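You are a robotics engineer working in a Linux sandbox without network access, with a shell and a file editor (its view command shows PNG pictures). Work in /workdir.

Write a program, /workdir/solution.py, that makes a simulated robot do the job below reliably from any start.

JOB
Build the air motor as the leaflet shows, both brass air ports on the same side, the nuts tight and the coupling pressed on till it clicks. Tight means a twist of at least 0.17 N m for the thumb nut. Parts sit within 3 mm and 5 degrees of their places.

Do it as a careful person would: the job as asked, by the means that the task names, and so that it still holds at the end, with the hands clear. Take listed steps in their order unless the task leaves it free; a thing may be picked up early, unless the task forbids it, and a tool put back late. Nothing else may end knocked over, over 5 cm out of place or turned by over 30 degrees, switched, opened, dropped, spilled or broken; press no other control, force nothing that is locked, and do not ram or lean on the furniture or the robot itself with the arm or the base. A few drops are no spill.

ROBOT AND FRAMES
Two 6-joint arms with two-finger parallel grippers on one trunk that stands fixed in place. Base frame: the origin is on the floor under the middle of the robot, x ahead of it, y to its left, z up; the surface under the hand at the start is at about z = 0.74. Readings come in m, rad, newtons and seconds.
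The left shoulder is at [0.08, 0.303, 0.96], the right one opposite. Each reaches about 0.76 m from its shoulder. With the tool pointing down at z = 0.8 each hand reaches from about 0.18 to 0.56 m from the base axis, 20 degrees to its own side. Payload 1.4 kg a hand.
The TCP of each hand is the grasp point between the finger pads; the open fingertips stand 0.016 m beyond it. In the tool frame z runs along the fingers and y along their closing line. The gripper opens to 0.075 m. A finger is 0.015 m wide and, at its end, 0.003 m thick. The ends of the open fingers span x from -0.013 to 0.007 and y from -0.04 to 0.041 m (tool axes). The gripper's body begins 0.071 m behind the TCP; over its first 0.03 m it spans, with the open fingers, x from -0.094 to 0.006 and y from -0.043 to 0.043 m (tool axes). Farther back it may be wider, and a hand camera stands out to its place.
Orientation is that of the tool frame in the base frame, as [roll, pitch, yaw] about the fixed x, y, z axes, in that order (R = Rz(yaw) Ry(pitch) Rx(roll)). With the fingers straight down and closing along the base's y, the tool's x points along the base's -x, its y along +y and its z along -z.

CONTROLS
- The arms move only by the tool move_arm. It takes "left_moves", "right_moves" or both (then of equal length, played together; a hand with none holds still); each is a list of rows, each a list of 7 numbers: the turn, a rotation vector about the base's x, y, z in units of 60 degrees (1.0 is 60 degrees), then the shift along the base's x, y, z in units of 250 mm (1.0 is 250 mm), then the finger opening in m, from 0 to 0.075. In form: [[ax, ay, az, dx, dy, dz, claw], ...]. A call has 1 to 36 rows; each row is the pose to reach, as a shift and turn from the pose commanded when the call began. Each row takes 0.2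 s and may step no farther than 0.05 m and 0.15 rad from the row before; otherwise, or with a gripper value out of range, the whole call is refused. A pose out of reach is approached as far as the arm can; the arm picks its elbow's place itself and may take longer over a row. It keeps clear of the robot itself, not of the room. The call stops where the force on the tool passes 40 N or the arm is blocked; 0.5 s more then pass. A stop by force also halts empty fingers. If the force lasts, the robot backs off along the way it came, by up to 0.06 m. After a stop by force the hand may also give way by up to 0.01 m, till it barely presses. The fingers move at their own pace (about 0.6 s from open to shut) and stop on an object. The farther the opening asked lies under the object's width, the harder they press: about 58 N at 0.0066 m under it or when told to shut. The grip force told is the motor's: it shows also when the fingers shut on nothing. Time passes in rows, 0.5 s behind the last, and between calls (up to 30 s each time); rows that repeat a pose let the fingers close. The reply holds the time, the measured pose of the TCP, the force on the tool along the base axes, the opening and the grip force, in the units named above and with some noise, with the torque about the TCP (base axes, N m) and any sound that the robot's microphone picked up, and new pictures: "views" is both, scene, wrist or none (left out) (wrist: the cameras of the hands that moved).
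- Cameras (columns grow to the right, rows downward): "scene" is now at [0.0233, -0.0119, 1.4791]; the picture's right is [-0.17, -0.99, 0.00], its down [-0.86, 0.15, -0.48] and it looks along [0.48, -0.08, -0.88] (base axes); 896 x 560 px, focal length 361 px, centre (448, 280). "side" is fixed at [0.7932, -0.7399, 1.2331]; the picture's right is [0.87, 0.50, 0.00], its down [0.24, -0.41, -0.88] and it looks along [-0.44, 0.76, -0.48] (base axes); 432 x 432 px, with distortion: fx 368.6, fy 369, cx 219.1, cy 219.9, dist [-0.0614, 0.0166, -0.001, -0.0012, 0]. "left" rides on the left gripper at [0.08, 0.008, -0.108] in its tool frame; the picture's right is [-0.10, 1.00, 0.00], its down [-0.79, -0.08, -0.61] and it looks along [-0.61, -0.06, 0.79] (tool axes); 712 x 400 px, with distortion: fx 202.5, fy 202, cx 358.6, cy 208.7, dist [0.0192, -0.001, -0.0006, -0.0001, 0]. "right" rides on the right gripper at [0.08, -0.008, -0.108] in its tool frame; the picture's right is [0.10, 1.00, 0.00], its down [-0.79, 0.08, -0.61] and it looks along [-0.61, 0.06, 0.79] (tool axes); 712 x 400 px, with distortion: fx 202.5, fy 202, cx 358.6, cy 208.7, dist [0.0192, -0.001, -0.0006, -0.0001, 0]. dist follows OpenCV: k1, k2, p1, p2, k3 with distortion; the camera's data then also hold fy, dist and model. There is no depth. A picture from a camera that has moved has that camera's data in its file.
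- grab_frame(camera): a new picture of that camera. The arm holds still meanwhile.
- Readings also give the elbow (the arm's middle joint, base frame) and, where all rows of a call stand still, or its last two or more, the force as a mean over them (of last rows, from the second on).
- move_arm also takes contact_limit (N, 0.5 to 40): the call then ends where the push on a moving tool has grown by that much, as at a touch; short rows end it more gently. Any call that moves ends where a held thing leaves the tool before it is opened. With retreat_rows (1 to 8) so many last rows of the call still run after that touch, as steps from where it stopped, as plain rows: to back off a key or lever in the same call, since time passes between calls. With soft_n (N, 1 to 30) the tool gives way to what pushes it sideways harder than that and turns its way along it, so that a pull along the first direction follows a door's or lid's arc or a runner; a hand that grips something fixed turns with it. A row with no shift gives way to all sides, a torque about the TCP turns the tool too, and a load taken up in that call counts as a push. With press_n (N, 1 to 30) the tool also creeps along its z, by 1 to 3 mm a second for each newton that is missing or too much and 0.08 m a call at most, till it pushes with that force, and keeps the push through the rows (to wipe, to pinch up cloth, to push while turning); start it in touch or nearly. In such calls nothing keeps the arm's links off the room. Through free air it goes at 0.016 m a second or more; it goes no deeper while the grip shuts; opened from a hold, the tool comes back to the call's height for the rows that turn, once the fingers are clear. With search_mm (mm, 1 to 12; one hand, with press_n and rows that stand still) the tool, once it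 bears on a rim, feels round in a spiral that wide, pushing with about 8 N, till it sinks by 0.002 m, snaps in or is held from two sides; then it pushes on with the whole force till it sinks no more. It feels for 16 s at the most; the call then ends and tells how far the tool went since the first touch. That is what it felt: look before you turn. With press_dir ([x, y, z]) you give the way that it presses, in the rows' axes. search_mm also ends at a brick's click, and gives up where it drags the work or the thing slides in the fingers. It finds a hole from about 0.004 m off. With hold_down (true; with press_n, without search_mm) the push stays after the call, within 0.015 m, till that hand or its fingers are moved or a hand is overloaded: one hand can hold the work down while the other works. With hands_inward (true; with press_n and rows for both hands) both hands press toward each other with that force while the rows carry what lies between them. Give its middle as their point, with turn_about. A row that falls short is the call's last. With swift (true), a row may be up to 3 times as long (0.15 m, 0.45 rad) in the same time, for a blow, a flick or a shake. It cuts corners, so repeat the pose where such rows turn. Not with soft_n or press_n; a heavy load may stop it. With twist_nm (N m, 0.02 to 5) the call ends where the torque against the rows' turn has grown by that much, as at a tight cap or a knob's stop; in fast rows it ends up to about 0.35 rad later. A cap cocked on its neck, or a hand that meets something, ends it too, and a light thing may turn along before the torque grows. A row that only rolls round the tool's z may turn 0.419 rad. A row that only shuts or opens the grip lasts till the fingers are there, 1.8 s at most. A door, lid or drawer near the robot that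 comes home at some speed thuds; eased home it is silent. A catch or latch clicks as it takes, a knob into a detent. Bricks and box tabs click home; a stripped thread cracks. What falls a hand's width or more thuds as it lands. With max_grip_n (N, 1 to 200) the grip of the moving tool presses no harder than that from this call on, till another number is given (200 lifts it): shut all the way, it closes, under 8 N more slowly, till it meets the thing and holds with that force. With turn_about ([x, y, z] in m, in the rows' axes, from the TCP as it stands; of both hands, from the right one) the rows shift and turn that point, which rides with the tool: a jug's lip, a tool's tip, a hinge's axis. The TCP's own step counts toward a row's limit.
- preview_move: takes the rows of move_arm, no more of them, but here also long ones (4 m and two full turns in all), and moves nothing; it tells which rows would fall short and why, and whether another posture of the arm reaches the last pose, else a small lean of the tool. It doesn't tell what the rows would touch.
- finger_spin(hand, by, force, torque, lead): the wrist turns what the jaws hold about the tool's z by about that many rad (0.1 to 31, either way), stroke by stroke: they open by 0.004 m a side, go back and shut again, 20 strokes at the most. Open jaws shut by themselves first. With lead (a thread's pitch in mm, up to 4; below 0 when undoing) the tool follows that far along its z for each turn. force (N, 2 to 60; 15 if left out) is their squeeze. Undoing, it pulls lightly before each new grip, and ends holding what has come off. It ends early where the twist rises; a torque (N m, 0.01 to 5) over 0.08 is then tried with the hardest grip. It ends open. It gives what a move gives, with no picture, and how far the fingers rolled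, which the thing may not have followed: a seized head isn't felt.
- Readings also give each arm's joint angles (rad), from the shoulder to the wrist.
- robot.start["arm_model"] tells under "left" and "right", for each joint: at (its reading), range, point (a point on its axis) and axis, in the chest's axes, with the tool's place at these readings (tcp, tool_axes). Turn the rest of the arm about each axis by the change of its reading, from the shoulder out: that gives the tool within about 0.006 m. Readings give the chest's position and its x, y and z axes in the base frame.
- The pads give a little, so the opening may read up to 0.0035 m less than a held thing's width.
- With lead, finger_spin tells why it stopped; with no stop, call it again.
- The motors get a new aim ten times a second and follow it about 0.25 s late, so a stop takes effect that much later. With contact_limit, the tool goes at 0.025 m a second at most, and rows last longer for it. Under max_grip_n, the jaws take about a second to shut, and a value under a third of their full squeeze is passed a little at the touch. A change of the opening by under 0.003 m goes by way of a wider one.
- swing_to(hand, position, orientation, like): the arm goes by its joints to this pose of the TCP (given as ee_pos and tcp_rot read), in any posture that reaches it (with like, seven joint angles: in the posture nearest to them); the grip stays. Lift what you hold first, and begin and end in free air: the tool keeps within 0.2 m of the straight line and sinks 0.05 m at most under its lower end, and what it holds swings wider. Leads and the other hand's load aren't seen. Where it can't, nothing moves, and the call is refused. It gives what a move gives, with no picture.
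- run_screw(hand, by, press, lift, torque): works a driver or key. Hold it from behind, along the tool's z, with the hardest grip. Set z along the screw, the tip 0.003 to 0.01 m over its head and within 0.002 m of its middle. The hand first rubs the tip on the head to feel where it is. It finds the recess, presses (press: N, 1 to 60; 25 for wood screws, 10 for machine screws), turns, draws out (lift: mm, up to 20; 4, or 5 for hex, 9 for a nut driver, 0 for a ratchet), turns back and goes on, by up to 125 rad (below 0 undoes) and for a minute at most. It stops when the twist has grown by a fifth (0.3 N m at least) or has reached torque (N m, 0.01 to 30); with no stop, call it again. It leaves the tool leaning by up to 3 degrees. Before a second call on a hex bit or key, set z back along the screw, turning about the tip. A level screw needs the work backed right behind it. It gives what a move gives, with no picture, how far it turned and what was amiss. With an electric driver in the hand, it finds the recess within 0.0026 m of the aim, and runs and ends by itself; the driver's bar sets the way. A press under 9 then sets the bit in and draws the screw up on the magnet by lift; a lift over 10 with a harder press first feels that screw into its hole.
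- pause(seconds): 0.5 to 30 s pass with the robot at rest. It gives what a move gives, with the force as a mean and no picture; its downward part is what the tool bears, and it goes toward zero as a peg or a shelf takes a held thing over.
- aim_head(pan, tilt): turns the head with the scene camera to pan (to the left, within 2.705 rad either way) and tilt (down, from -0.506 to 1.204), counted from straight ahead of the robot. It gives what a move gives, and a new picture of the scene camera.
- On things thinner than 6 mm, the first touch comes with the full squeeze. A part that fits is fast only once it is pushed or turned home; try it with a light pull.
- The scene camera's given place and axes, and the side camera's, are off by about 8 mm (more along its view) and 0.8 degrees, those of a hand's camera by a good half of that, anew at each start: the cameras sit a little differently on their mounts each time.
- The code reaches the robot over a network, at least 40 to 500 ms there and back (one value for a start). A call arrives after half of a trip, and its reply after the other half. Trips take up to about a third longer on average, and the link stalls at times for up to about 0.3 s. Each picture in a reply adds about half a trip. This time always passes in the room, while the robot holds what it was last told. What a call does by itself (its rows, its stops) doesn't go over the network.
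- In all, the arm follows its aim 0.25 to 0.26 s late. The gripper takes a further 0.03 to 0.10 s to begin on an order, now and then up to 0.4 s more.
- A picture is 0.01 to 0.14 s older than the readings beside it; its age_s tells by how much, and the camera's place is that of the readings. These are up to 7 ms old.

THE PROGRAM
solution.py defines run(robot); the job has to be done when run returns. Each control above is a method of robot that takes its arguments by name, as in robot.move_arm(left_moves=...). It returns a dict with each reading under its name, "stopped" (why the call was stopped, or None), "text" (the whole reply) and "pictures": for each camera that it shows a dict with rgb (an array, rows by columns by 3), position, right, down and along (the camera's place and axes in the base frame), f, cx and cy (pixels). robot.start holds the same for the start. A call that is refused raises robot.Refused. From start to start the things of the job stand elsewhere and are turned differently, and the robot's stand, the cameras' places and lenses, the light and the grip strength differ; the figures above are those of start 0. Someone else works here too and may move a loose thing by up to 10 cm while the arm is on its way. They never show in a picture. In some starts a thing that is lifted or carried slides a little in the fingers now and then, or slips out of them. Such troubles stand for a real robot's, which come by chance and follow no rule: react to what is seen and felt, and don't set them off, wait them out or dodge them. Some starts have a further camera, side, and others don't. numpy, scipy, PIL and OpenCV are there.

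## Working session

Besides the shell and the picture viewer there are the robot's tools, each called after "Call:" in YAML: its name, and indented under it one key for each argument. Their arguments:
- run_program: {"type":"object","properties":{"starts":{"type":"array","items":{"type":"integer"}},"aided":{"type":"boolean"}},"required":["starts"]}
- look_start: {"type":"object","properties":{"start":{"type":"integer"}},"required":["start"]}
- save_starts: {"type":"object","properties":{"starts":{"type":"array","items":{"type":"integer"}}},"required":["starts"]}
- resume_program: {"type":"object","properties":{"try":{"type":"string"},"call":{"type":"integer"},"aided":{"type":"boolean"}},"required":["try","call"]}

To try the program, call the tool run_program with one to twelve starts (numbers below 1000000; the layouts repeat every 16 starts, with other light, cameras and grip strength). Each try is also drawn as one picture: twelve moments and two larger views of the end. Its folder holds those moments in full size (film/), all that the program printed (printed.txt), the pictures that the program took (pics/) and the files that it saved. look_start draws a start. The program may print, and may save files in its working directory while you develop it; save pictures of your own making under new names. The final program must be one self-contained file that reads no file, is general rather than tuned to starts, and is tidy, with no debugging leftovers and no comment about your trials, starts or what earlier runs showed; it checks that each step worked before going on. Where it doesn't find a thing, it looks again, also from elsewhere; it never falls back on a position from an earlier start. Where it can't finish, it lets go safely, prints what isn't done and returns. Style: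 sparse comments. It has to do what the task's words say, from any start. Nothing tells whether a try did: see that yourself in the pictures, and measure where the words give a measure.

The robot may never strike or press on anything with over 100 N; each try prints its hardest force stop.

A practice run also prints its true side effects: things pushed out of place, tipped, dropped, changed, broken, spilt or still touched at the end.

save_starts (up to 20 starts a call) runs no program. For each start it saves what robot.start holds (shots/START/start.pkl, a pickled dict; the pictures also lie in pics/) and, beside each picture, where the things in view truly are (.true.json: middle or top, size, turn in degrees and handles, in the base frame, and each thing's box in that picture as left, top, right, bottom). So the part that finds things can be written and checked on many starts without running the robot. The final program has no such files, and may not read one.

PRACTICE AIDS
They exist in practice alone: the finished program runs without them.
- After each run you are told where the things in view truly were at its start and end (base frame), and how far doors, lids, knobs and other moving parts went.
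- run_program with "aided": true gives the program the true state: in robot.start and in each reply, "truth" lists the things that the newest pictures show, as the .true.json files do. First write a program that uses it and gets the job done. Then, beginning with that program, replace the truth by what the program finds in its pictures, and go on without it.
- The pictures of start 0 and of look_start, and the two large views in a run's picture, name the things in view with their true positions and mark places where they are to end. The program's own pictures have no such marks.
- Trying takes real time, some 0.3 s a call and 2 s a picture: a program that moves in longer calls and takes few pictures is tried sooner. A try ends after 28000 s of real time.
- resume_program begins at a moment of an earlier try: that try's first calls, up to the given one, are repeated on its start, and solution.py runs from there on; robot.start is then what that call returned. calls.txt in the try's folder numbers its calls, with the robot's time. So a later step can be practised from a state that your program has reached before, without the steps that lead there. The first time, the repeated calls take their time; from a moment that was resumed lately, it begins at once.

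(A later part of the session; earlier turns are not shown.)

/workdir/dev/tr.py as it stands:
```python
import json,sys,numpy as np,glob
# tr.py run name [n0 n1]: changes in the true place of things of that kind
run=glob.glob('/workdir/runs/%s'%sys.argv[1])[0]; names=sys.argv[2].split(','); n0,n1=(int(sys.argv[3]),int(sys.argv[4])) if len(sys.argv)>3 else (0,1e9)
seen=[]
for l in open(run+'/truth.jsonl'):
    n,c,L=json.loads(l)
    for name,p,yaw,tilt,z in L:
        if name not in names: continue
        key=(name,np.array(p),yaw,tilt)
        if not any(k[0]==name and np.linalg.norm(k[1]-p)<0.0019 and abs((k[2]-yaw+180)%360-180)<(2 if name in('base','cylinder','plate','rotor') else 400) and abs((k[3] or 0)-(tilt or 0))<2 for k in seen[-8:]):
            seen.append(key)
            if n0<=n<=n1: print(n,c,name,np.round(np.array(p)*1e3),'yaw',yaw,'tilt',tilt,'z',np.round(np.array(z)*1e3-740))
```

```bash
cd /workdir && head -62 runs/037_start33/dev.log | cut -c1-250
```

```text
   3    5.4   look h 4.5s cyli* 0.90/0.66/0 plat* 0.81/0.94/0 bear* 0.80/0.55/0 bear* 0.73/0.58/0 base* 0.82/0.73/0 nut* 0.80/0.71/0 nut* 0.84/0.68/0 roto* 0.83/0.37/0 coup* 0.83/0.48/0 vane* 0.79/0.39/0 bear* 0.87/0.55/0  | dcyl [-2.0, 0.0, -4.1, -0
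   5   15.9   look l 0.9s cyli* 0.79/0.90/2 base 0.79/0.43/3 plat 0.79/0.76/0 nut 0.84/0.68/0 nut 0.84/0.68/0 bear 0.85/0.34/1  | dcyl [-1.1, -5.1, -11.1, -3.0, -1.1, -2.2] Ecy[1.4, 3.3, -0.1] z0-40 y-0
   8   24.1   look r 0.6s vane 0.92/0.74/6 vane 0.94/0.69/11 vane 0.86/0.64/10 MISS plate | dpla [-24.7, -22.8, -15.5, 0.5, 4.3, 0.2] Epl[1.4, -9.6, -0.1] z0-14 y0
   8   24.1   FOUND plate [440.4, -371.6, 739.9] yaw 23.3 lean 0.2 -> [439.9, -339.1, 740.2] yaw 24.7 lean 0.5 1.30
   8   24.1   look r 0.2s plat* 0.85/0.95/0  | dpla [-0.4, 0.2, 0.5, 0.2, 0.2, -0.2] Epl[1.2, 23.4, 0.2] z0-14 y2
  10   28.9   look r 4.5s plat* 0.81/0.74/9 cyli 0.58/0.71/26 roto 0.67/0.17/8  | dpla [-3.0, 0.1, 3.0, 2.3, 0.2, -1.2] Epl[0.5, 23.9, 0.2] z0-14 y0
  12   34.1   look r 0.6s bear 0.69/0.30/3 MISS vane rack | dvan [3.3, -0.9, 3.3, 0.1, -0.4, -0.5] 
  12   34.1   FOUND vane rack [525.1, -120.2, 740.0] yaw 0.5 lean 0.0 -> [515.3, -81.8, 740.3] yaw -0.2 lean 0.4 0.77
  12   34.1   look r 0.4s vane* 0.76/0.29/0  | dvan [-1.5, -0.0, 2.1, 0.2, 0.1, 0.4] 
  14   39.0   look r 0.7s cyli 0.52/0.72/25 bear 0.69/0.03/6 vane* 0.67/0.39/4  | dvan [1.8, 6.4, 5.1, 1.7, -0.6, 0.1] 
  14   39.0   look r 0.9s vane* 0.59/-0.06/3 vane* 0.54/0.00/1 MISS vane vane | dvan [1.6, -0.7, 0.4, -0.0, 0.1, 0.1] Eva[7.9, -9.1, 0.4] z6-45 y0 Eva[7.7, -10.4, 0.3] z6-45 y0
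  16   44.7   look r 1.9s vane 0.76/0.19/4 MISS nut | dnut [-3.1, -2.1, -3.4, -0.2, 0.5, -0.0] Enu[4.2, -7.8, -0.0] z0-26
  16   44.7   FOUND nut [414.2, -91.8, 740.0] yaw 0.0 lean 0.1 -> [404.4, -63.5, 740.0] yaw -0.1 lean 0.2 1.30
  16   44.7   look r 1.1s nut* 0.87/0.86/0  | dnut [-0.0, -0.0, 0.0, 0.0, 0.0, -0.0] Enu[-5.6, 20.4, 0.0] z0-26
  18   49.8   look r 1.9s cyli 0.51/0.76/7 MISS nut | dnut [-1.1, 1.9, 1.8, 0.3, 0.0, 0.1] Enu[-5.2, 19.3, 0.0] z0-26
  18   49.8   FOUND nut [404.8, -64.7, 740.0] yaw -0.1 lean 0.2 -> [405.1, -75.2, 739.8] yaw -0.0 lean 0.5 1.10
  18   49.8   look r 1.7s nut* 0.71/0.84/0  | dnut [-0.1, 0.2, -0.3, -0.0, 0.0, 0.0] Enu[-5.0, 8.7, -0.2] z0-26
  20   56.8   look r 1.1s plat 0.84/0.84/9 vane 0.80/0.32/17 MISS nut | dnut [1.3, 0.5, -0.3, 1.0, -0.3, -0.9] Enu[-4.1, 8.1, -0.2] z0-26
  20   56.8   FOUND nut [405.9, -76.1, 739.8] yaw -0.0 lean 0.5 -> [405.9, -66.5, 739.7] yaw -0.0 lean 0.2 1.29
  20   56.8   look r 0.4s nut* 0.89/0.84/0  | dnut [0.3, -0.1, -0.3, -0.0, -0.1, -0.0] Enu[-4.1, 17.4, -0.3] z0-26
  22   63.0   look r 1.4s cyli 0.43/0.78/14 MISS nut | dnut [-4.4, 2.4, 0.3, 0.2, 0.4, 0.4] Enu[-3.7, 17.0, -0.3] z0-26
  22   63.0   FOUND nut [406.3, -67.0, 739.7] yaw -0.0 lean 0.2 -> [408.0, -75.4, 739.8] yaw -0.0 lean 0.6 1.19
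  22   63.0   look r 0.4s nut* 0.79/0.84/0  | dnut [-0.0, 0.2, -0.2, -0.0, 0.0, 0.0] Enu[-1.9, 8.6, -0.2] z0-26
  24   68.5   look r 1.9s plat 0.89/0.90/6 MISS nut | dnut [-0.5, -3.1, -1.2, -0.2, 0.2, -0.4] Enu[-1.6, 8.8, -0.2] z0-26
  24   68.5   FOUND nut [408.4, -75.3, 739.8] yaw -0.0 lean 0.6 -> [410.2, -65.5, 740.0] yaw -0.1 lean 0.2 1.31
  24   68.5   look r 1.3s nut* 0.89/0.86/0  | dnut [-0.1, 0.0, 0.1, 0.0, -0.0, -0.0] Enu[0.0, 18.4, 0.0] z0-26
  26   75.5   look h 4.9s cyli* 0.90/0.66/1 plat* 0.80/0.95/0 bear* 0.80/0.55/0 bear* 0.75/0.54/0 base* 0.83/0.72/0 nut* 0.80/0.70/0 nut* 0.82/0.70/0 roto* 0.82/0.37/0 coup* 0.87/0.48/0 vane* 0.77/0.39/0 bear* 0.82/0.56/0  | dcyl [1.6, -0.1, 3.7, 0.3
  28   89.0   look l 3.6s cyli* 0.81/0.90/0 base 0.78/0.42/3 plat 0.81/0.73/1 nut 0.83/0.69/0 nut 0.83/0.70/0 vane 0.73/0.30/3  | dcyl [-0.1, 0.1, -0.4, -0.1, 0.1, 0.1] Ecy[2.7, -7.1, 0.0] z0-40 y0
  31   97.2   look r 1.4s vane 0.95/0.69/0 vane 0.93/0.67/1 MISS plate | dpla [-0.4, -3.1, -2.6, 1.1, -0.1, -0.1] Epl[5.6, -13.8, 0.0] z0-14 y1
  33  101.8   look r 1.9s cyli 0.68/0.73/3 nut 0.77/0.50/14 roto 0.82/0.14/14 MISS plate | dpla [-5.6, 6.9, 11.2, -1.7, 2.4, 0.3] Epl[3.3, -13.9, 0.0] z0-14 y1
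  33  101.8   FOUND plate [442.3, -376.0, 740.0] yaw 23.9 lean 0.1 -> [442.8, -357.2, 739.6] yaw 22.5 lean 0.8 0.91
  33  101.8   look r 1.0s plat* 0.56/0.85/1  | dpla [1.1, 0.9, -0.9, 0.1, 0.3, -0.2] Epl[4.9, 4.7, -0.4] z0-14 y-1
  35  109.0   look r 0.4s  MISS plate | dpla [0.0, 0.0, 0.0, 0.0, 0.0, 0.0] Epl[4.9, 4.7, -0.4] z0-14 y-1
  37  115.3   look h 2.4s cyli* 0.73/0.66/0 plat* 0.81/0.95/0 bear* 0.81/0.54/0 bear* 0.76/0.56/0 base* 0.83/0.72/0 nut* 0.79/0.70/0 roto* 0.80/0.38/0 nut* 0.85/0.69/0 coup* 0.85/0.50/0 vane* 0.78/0.38/0 bear* 0.83/0.56/0  | dcyl [-0.6, 0.1, 1.4, 0.0
  39  128.0   look l 1.8s cyli* 0.68/0.89/0 base 0.79/0.41/0 plat 0.81/0.72/1 nut 0.85/0.67/1 nut 0.83/0.67/0 vane 0.68/0.29/3  | dcyl [1.1, -1.0, 0.3, -0.0, -0.1, 0.1] Ecy[1.0, -10.8, -0.0] z0-40 y-180
  39  128.0   FLIP cylinder -49.30803804419607
  42  136.7   look r 0.8s plat* 0.84/0.93/18 vane 0.87/0.29/6 vane 0.99/0.51/0 vane 0.88/0.66/0 vane 0.86/0.64/1  | dpla [16.3, 28.8, -6.0, 1.3, -1.9, 1.1] Epl[1.0, -3.3, -0.0] z0-14 y0
  44  141.2   look r 1.2s nut 0.90/0.77/3 base 0.89/0.47/0 vane* 0.83/0.25/2 coup 0.83/0.39/0  | dvan [-0.4, -2.3, -6.2, -0.5, 0.5, 0.1] 
  44  141.2   look r 1.2s vane* 0.93/0.65/1 vane* 0.92/0.61/0 vane* 0.97/0.63/0 vane* 0.92/0.58/0  | dvan [-0.2, -0.2, 0.1, -1.0, 0.4, -0.0] Eva[1.4, -1.7, 0.5] z6-45 y0 Eva[1.4, -1.3, 0.5] z6-45 y0
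  46  145.4   look r 0.9s cyli 0.93/0.91/1 nut* 0.89/0.87/2 roto 0.84/0.20/4 nut 0.92/0.65/0 bear 0.76/0.19/1 vane 0.84/0.28/0  | dnut [0.8, 2.4, 0.2, 0.0, -0.2, 0.4] Enu[1.1, -0.7, -0.0] z0-26
  49  155.0   look l 0.8s base* 0.69/0.56/3 nut 0.82/0.85/0 coup 0.77/0.67/0 vane 0.59/0.40/1 vane 0.82/0.61/0 vane 0.83/0.46/0  | dbas [1.0, 3.4, -1.0, 0.2, -0.3, -0.1] Eba[2.9, -2.0, -0.0] z0-82 y-179
  49  155.0   FLIP base -68.19356499492983
  51  159.3   look l 0.8s cyli 0.86/0.88/4 plat 0.83/0.79/1 roto* 0.71/0.22/1 bear 0.65/0.38/0 bear 0.73/0.31/0 nut 0.81/0.68/0  | drot [1.7, -0.6, -1.0, 0.1, -0.0, 0.3] Ero[0.7, 1.3, -0.5] z0-77 y-0
  53  163.8   look l 1.6s bear 0.71/0.47/1 bear 0.71/0.45/3 base 0.85/0.44/1 nut 0.83/0.84/3 coup 0.79/0.59/0 bear* 0.74/0.26/2  | dbea [-0.9, -0.9, 0.4, 0.2, -0.0, 0.1] 
  53  163.8   look l 0.5s bear* 0.74/0.26/1  | dbea [-0.1, -0.1, 0.1, 0.0, -0.0, 0.1] 
  55  168.4   look l 1.7s bear 0.78/0.47/1 bear 0.73/0.46/0 base 0.83/0.42/1 nut 0.87/0.81/0 coup 0.77/0.61/0 
  55  168.4   look l 1.2s bear* 0.74/0.46/0  | dbea [0.2, -0.0, -0.3, -0.3, 0.7, 0.0] Ebe[1.8, 0.2, -0.5] z26-34
  57  173.4   look l 0.5s bear 0.77/0.45/1 bear 0.65/0.14/0 coup 0.77/0.60/0 bear 0.67/0.31/1 
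  57  173.4   look l 0.2s bear* 0.77/0.45/0  | dbea [-0.1, -0.2, 0.2, -1.1, -0.2, 0.0] Ebe[1.2, -0.0, 0.2] z26-34
  57  173.4   bearing [526.0, 244.8, 766.2] yaw -0.0 lean 3.1
  59  178.4   look l 0.7s bear 0.71/0.47/1 bear 0.70/0.44/1 base 0.87/0.43/0 nut 0.85/0.85/0 coup 0.78/0.59/0 
  59  178.4   look l 0.7s bear* 0.72/0.47/0  | dbea [-0.2, 0.0, 0.1, 0.9, -2.6, 0.0] Ebe[1.8, -0.0, -0.1] z15-35 t26
  61  183.3   look l 0.6s bear 0.84/0.32/1 coup 0.82/0.65/1 bear 0.77/0.20/0 
  61  183.3   look l 0.6s bear* 0.85/0.32/0  | dbea [0.1, 0.1, -0.0, -0.4, -1.0, -0.0] Ebe[2.0, -0.0, -0.1] z15-35 t26
  61  183.3   bearing [524.3, 311.1, 761.4] yaw 1.9 lean 27.7
  61  183.3 CHECKPOINT 61 survey
  61  183.3     cylinder [368.9, 52.7, 740.0] yaw -166.1 lean 0.2 port 115 Ecy[0.5, -0.9, -0.0] z0-40 y-0
  61  183.3     plate [439.1, -365.4, 740.0] yaw 23.1 lean 0.0 port 0 Epl[0.1, -3.4, 0.0] z0-14 y0
  61  183.3     nut [531.3, 40.1, 740.0] yaw -0.0 lean 0.0 port 0 Enu[1.3, -0.9, -0.0] z0-26
  61  183.3     nut [410.9, -85.4, 740.0] yaw 0.0 lean 0.0 port 0 Enu[1.0, -1.4, -0.0] z0-26
  61  183.3     coupling [633.6, 291.7, 740.1] yaw 0.0 lean 0.0 port 0 Eco[2.6, -0.3, 0.1] z0-32
  61  183.3     bearing [526.6, 244.8, 766.0] yaw 0.0 lean 0.0 port 0 Ebe[1.6, -0.2, 0.0] z26-34
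```

```bash
cd /workdir && sed -n '/STEP the lower bearing/,/STEP the cylinder/p' runs/037_start32/dev.log | cut -c1-210; python3 dev/tr.py 037_start32 bearing,base 56 150 | tail -40
```

```text
  57  119.2 STEP the lower bearing
  57  119.2 PICK bearing left 2.35 [525.8, 94.7, 786.4] yaw 135.0 lean 160.0 [342.0, 2.4, 772.5] yaw 90.0 lean 160.0
  60  131.1   look l 2.4s cyli 0.96/0.87/1 bear 0.69/0.49/1 bear* 0.76/0.50/0 coup 0.92/0.67/2  | dbea [-0.1, -0.4, 0.1, -0.1, 0.2, -0.0] Ebe[2.8, -2.3, -0.0] z26-34
  63  134.9   look l 1.2s bear 0.70/0.47/1 bear* 0.83/0.42/0 cyli 0.95/0.85/1 coup 0.91/0.68/0  | dbea [0.2, 0.3, -0.6, -0.0, 0.0, 0.0] Ebe[2.8, -2.4, -0.0] z26-34
  67  139.7   look l 1.9s bear 0.65/0.45/6 bear* 0.74/0.35/0 cyli 0.95/0.77/0 coup 0.91/0.68/2  | dbea [0.4, 0.8, -0.0, 0.0, 0.1, 0.1] Ebe[2.8, -2.6, -0.0] z26-34
  67  139.7   at grip [0.7, -0.8, 1.2]
  68  141.9   closed bearing 0.0246
  70  143.4   look l 1.2s cyli 0.95/0.88/1 bear 0.71/0.48/0 bear* 0.81/0.33/0 coup 0.90/0.68/0  | dbea [-0.0, -0.1, 0.1, 0.2, 0.2, -0.0] Ebe[2.6, -2.6, -0.2] z47-55 t1
  72  149.1   look l 3.4s cyli 0.95/0.92/3 bear* 0.75/0.35/0 base* 0.88/0.52/1 nut 0.91/0.80/1 coup 0.89/0.61/0  | dbea [-0.1, 0.1, 0.1, -0.1, -0.1, 0.1] Ebe[2.5, -2.1, 0.1] z100-108 t1 Eba[2.3, -2.7, 0.0] z0-8
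  76  154.9   look l 1.5s cyli 0.93/0.92/1 base* 0.85/0.31/1 nut 0.90/0.82/0 bear* 0.70/0.18/0 nut 0.90/0.64/0  | dbea [-0.0, 0.0, -0.0, -0.0, -0.0, -0.0] Ebe[1.9, -2.5, 0.1] z22-30 t1 Eba[2.3, -2.8, 0.0] z0-82
  78  158.9   lined up [0.5, -0.4, 0.7] read-cmd [-0.2, 0.7, 1.3] F [-1.4, 0.7, -0.1] Tq [0.0, -0.02, 0.01] gap 0.0246
  79  160.5   lower bearing 4.0 [0.1, -0.5, 7.6] read-cmd [0.6, 0.7, 5.1] F [-1.1, 1.3, 3.2] Tq [0.0, 0.04, 0.0] gap 0.0246
  80  165.4   wiggle 2.0 [-0.1, -0.7, 7.5] read-cmd [4.0, -3.1, 8.1] F [0.2, 0.8, 3.4] Tq [0.02, 0.09, -0.02] gap 0.0246
  81  170.3   wiggle 4.0 [-1.7, 0.2, 7.6] read-cmd [3.1, -4.6, 8.1] F [0.2, -0.1, 4.4] Tq [-0.08, 0.01, -0.03] gap 0.0246
  85  174.1   look l 0.7s cyli 0.93/0.92/6 base* 0.85/0.33/0 nut 0.90/0.82/1 bear* 0.74/0.18/0 nut 0.90/0.63/0  | dbea [0.0, -0.0, -0.0, -0.3, -0.3, 0.0] Ebe[1.8, -2.7, -0.3] z23-31 t1 Eba[2.1, -2.7, 0.0] z0-82
  87  177.9   lined up [0.7, -1.0, 1.1] read-cmd [-0.1, -0.1, 0.1] F [0.3, -0.5, 0.5] Tq [0.0, 0.03, 0.02] gap 0.0246
  88  179.3   lower bearing 4.0 [0.1, 0.1, 7.5] read-cmd [0.2, -0.5, 4.1] F [-1.6, 0.9, 1.4] Tq [0.03, 0.01, -0.03] gap 0.0246
  89  184.2   wiggle 2.0 [-0.4, -0.3, 7.4] read-cmd [3.8, -4.3, 7.7] F [1.1, -0.5, 3.5] Tq [-0.02, 0.06, -0.06] gap 0.0246
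  90  189.1   wiggle 4.0 [-0.3, -0.0, 7.4] read-cmd [3.6, -4.3, 7.8] F [0.7, -0.1, 1.9] Tq [0.02, 0.1, -0.02] gap 0.0246
  94  192.9   look l 1.5s cyli 0.93/0.92/0 base* 0.82/0.30/1 nut 0.88/0.82/0 bear* 0.68/0.18/0 nut 0.87/0.64/0  | dbea [-0.2, 0.2, -0.0, 0.3, 0.3, 0.0] Ebe[2.4, -2.1, -0.1] z20-28 Eba[2.2, -2.7, 0.0] z0-82 y-0
  96  196.9   lined up [0.4, -1.0, 0.5] read-cmd [0.6, -0.5, 0.9] F [-2.4, 1.3, 0.1] Tq [0.0, -0.03, -0.01] gap 0.0246
  97  198.6   lower bearing 4.0 [-0.8, -0.0, 7.1] read-cmd [0.9, -1.7, 4.1] F [0.5, -1.1, 2.6] Tq [0.06, 0.05, -0.03] gap 0.0246
  98  203.5   wiggle 2.0 [-1.0, 0.3, 7.1] read-cmd [3.7, -5.4, 7.6] F [1.3, -0.8, 3.6] Tq [0.01, 0.04, -0.02] gap 0.0246
  99  208.4   wiggle 4.0 [-0.6, -0.0, 7.0] read-cmd [4.0, -5.0, 7.6] F [-0.2, 0.0, 3.3] Tq [0.02, 0.02, -0.04] gap 0.0246
  99  208.4 TROUBLE Trouble('the bearing does not go in') 
  99  208.4 CHECKPOINT 99 trouble
 103  217.3   look h 1.6s plat* 0.85/0.83/0 cyli* 0.86/0.71/0 bear* 0.82/0.50/0 base* 0.87/0.76/0 coup* 0.90/0.34/0 nut* 0.79/0.54/0 nut* 0.79/0.57/0 roto* 0.83/0.40/0 vane 0.86/0.21/0 bear 0.83/0.66/0 vane* 0.
 106  224.7   look l 1.7s base 0.89/0.35/1 bear* 0.81/0.33/1 coup 0.89/0.36/1 bear 0.79/0.24/0  | dbea [-0.1, 0.1, 0.2, 0.6, 0.5, 0.0] Ebe[1.7, -2.7, 0.3] z27-35 t1
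 109  228.4   look l 0.6s base 0.88/0.23/3 bear* 0.79/0.33/1 coup 0.89/0.37/0 nut 0.89/0.55/0  | dbea [-0.1, 0.1, 0.0, 0.3, 0.2, -0.0] Ebe[2.2, -2.8, 0.4] z6-15 t1
 111  231.9   set down [-0.4, 0.8, -0.3] read-cmd [-0.8, -1.8, 2.2] F [-0.9, -0.1, 3.3] Tq [-0.01, 0.08, 0.02] gap 0.0246
 115  235.5   look l 0.8s bear* 0.76/0.41/0 base 0.88/0.35/1 bear 0.83/0.21/0 coup 0.89/0.37/0  | dbea [0.0, 0.0, -0.2, -0.0, 0.1, -0.1] Ebe[2.8, -2.2, -0.0] z0-8
 115  235.5 PICK bearing left 1.52 [360.8, 198.8, 760.5] yaw 164.9 lean 180.0 [341.5, -1.3, 772.5] yaw 90.0 lean 180.0
 117  239.8   look l 1.7s bear* 0.67/0.54/1 base 0.88/0.46/1 coup 0.92/0.65/0 nut 0.88/0.65/0  | dbea [-0.1, 1.0, -0.3, 0.0, 0.1, 0.0] Ebe[2.7, -2.3, 0.0] z0-8
 120  243.7   look l 1.3s bear* 0.69/0.51/1 base 0.89/0.42/3 coup 0.91/0.68/1 nut 0.88/0.66/1  | dbea [-0.2, 0.3, -0.1, -0.0, 0.1, 0.0] Ebe[2.7, -2.4, 0.0] z0-8
 124  248.4   look l 0.6s bear* 0.56/0.50/0 base 0.89/0.40/2 coup 0.89/0.68/0 nut 0.87/0.66/1  | dbea [0.1, 0.2, -0.0, 0.0, 0.0, 0.1] Ebe[2.7, -2.4, -0.0] z0-8
 124  248.4   at grip [0.1, -0.4, -1.2]
 125  251.1   closed bearing 0.0246
 127  252.5   look l 0.7s base 0.88/0.45/1 bear* 0.74/0.48/0 coup 0.89/0.67/0 nut 0.92/0.65/0  | dbea [0.1, -0.1, 0.1, 0.0, 0.1, -0.0] Ebe[1.9, -2.6, -0.5] z23-30
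 129  259.0   look l 0.5s cyli 0.94/0.85/2 bear* 0.71/0.46/1 base* 0.82/0.63/1 nut 0.92/0.80/0 nut 0.89/0.70/0  | dbea [-0.1, 0.0, 0.0, 0.0, -0.1, 0.0] Ebe[1.7, -2.6, 0.3] z97-105 t1 Eba[1.8, -3.3, 0.0] z0-82 y
 133  264.4   look l 0.7s cyli 0.92/0.91/1 nut 0.91/0.83/0 base* 0.79/0.35/2 bear* 0.72/0.27/0 nut 0.90/0.73/0  | dbea [0.0, -0.0, -0.0, -0.0, -0.0, 0.0] Ebe[1.4, -3.2, 0.6] z21-29 Eba[1.8, -3.4, 0.0] z0-82 y-0
 135  268.4   lined up [-0.3, 0.4, -1.0] read-cmd [1.8, 0.4, 2.8] F [1.1, 0.5, 0.1] Tq [0.06, 0.01, -0.04] gap 0.0246
 136  270.3   lower bearing 4.0 [-0.3, 0.5, 5.7] read-cmd [1.0, 0.5, 4.0] F [0.4, 0.9, 0.2] Tq [0.05, 0.02, -0.04] gap 0.0246
 137  275.2   wiggle 2.0 [0.2, 0.8, 3.3] read-cmd [3.7, -0.9, 3.6] F [-0.5, 0.0, 0.4] Tq [0.05, 0.0, -0.04] gap 0.0246
 142  280.2   look l 0.9s cyli 0.93/0.90/3 base* 0.83/0.44/2 nut 0.92/0.84/0 bear 0.85/0.28/0  | dbas [1.3, -0.2, 0.1, 0.0, -0.1, 0.4] Eba[2.4, -3.5, 0.1] z0-82 y0
 145  285.9   press [0.9, -0.4, -0.1] read-cmd [8.6, -6.7, 16.8] F [1.3, -1.4, 7.4] Tq [-0.05, -0.08, -0.01] gap 0.0156
 149  289.7   look l 2.8s cyli 0.93/0.89/1 base* 0.76/0.51/1 nut 0.92/0.85/0 bear* 0.75/0.30/1 nut 0.92/0.70/0  | dbea [-0.3, 0.5, 0.0, -4.2, -2.0, -0.1] Ebe[1.3, -3.7, 0.3] z8-16 Eba[2.2, -3.6, 0.1] z0-82 y0
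 149  289.7 INSPECT bearing True [0.0, 0.1, 0.3] yaw 0.1 lean 4.7
 149  289.7 CHECKPOINT 149 after the lower bearing
 149  289.7 STEP the cylinder
70 143.4 bearing [525. 145. 770.] yaw -90.0 tilt 0 z [26. 34.]
71 149.1 bearing [344.  -1. 844.] yaw -135.0 tilt 1 z [100. 108.]
73 152.4 bearing [340.   2. 780.] yaw -135.0 tilt 1 z [36. 44.]
74 153.6 bearing [341.   2. 770.] yaw -135.0 tilt 1 z [26. 35.]
75 154.9 bearing [341.   1. 766.] yaw -135.0 tilt 1 z [22. 30.]
77 157.6 bearing [339.   2. 761.] yaw -135.0 tilt 0 z [17. 25.]
79 160.5 bearing [340.   2. 759.] yaw -135.0 tilt 0 z [15. 23.]
80 165.4 base [341.   2. 781.] yaw 90.0 tilt 0 z [ 0. 82.]
81 170.3 bearing [340.   0. 760.] yaw -135.0 tilt 1 z [16. 24.]
82 171.6 bearing [525. 145. 770.] yaw -90.0 tilt 0 z [26. 34.]
82 171.6 bearing [336.   4. 771.] yaw -135.0 tilt 1 z [27. 35.]
83 172.8 bearing [340.   0. 768.] yaw -135.0 tilt 1 z [24. 32.]
91 190.4 bearing [338.   3. 771.] yaw -135.0 tilt 1 z [27. 36.]
92 191.7 bearing [342.   0. 771.] yaw -135.0 tilt 0 z [27. 35.]
93 192.9 bearing [340.   1. 764.] yaw -135.0 tilt 0 z [20. 28.]
95 195.7 bearing [338.   3. 761.] yaw -135.0 tilt 0 z [17. 25.]
96 196.9 base [341.   2. 781.] yaw 90.0 tilt 0 z [ 0. 82.]
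97 198.6 bearing [340.   1. 759.] yaw -135.0 tilt 0 z [15. 23.]
98 203.5 bearing [525. 145. 770.] yaw -90.0 tilt 0 z [26. 34.]
100 209.5 bearing [339.   3. 759.] yaw -135.0 tilt 1 z [15. 24.]
101 212.2 bearing [338.   4. 855.] yaw -135.0 tilt 1 z [111. 119.]
102 216.2 bearing [237. 439. 934.] yaw -47.0 tilt 20 z [184. 204.]
104 220.5 bearing [237. 438. 957.] yaw -47.0 tilt 20 z [207. 227.]
105 224.7 bearing [359. 200. 771.] yaw -60.0 tilt 1 z [27. 35.]
107 227.2 bearing [357. 200. 761.] yaw -60.0 tilt 1 z [17. 25.]
108 228.4 base [341.   2. 781.] yaw 90.0 tilt 0 z [ 0. 82.]
108 228.4 bearing [356. 201. 750.] yaw -60.0 tilt 1 z [ 6. 15.]
109 228.4 bearing [525. 145. 770.] yaw -90.0 tilt 0 z [26. 34.]
110 230.7 bearing [359. 201. 744.] yaw -60.0 tilt 1 z [0. 9.]
126 252.5 bearing [358. 202. 767.] yaw -60.0 tilt 0 z [23. 30.]
128 259.0 bearing [342.   2. 841.] yaw -134.0 tilt 1 z [ 97. 105.]
130 261.9 bearing [341.   3. 779.] yaw -135.0 tilt 0 z [35. 43.]
131 263.1 bearing [341.   3. 768.] yaw -135.0 tilt 0 z [24. 32.]
132 264.4 bearing [341.   2. 765.] yaw -135.0 tilt 0 z [21. 29.]
133 264.4 base [341.   2. 781.] yaw 90.0 tilt 0 z [ 0. 82.]
135 268.4 bearing [340.   1. 762.] yaw -135.0 tilt 1 z [18. 26.]
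136 270.3 bearing [525. 145. 770.] yaw -90.0 tilt 0 z [26. 34.]
136 270.3 bearing [339.   2. 758.] yaw -135.0 tilt 1 z [14. 22.]
137 275.2 bearing [339.   2. 755.] yaw -135.0 tilt 0 z [11. 19.]
139 277.3 bearing [339.   2. 752.] yaw -136.0 tilt 0 z [ 8. 16.]
```

```bash
cd /workdir && ls && wc -l src/* && cat dev/mk.sh && cat dev/full.py && cat dev/clean.py
```

```text
__pycache__
dev
pics
runs
shots
solution.py
src
src_033
src_old0
src_old1
start0
w
   178 src/a_geom.py
   224 src/b_shapes.py
   218 src/c_vision.py
   115 src/d_filter.py
   215 src/e_scene.py
   113 src/e_sweep.py
   230 src/f_arm.py
   112 src/g_grasp.py
   199 src/h_bench.py
   224 src/i_hands.py
   444 src/j_job.py
    19 src/k_run.py
  2291 total
#!/bin/bash
# usage: mk.sh experiment.py [resume] [upto] [tries]
cd /workdir; for f in src/[a-j]*.py dev/util.py dev/hook.py "$1"; do cat $f; echo; echo; done > solution.py
echo "RESUME='${2}' or None; UPTO=${3:-None}; TRIES=${4:-3}" >> solution.py
python3 -m py_compile solution.py && echo built
import traceback
def run(robot):
    start=int(os.getcwd().split('start')[-1]) if 'start' in os.getcwd() else -1
    job=begin(robot,RESUME)
    try:
        if not RESUME:
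            job.done=0; job.prepare(); job.todo=list(job.steps()); checkpoint(job,'survey')
            for t in job.scene.things: note('   ',t.name,show(t.pose()),'port %.0f'%t.port,err(t))
        for name,*step in job.todo[job.done:UPTO]:
            note('STEP',name)
            job.attempt(*step); job.done+=1; checkpoint(job,'after '+name)
        job.clear_hands(); note('DONE'); print('DONE')
    except Exception as e:
        note('FAILED',traceback.format_exc()); print('FAILED at',job.done,repr(e))
"""Builds the final solution.py from src/: drops the note lines."""
import glob,re,ast,sys
parts=[]
for f in sorted(glob.glob('/workdir/src/[a-k]*.py')):
    s=open(f).read()
    s=s.replace('def note(*words):\n    pass\n\n\n','')
    s=''.join(l for l in s.splitlines(True) if not re.match(r'\s*note\(',l))
    parts.append(s.strip('\n')+'\n')
s='\n\n'.join(parts)
ast.parse(s)
assert 'note(' not in s
open(sys.argv[1] if len(sys.argv)>1 else '/workdir/solution.py','w').write(s)
print('clean',len(s.splitlines()),'lines')
```

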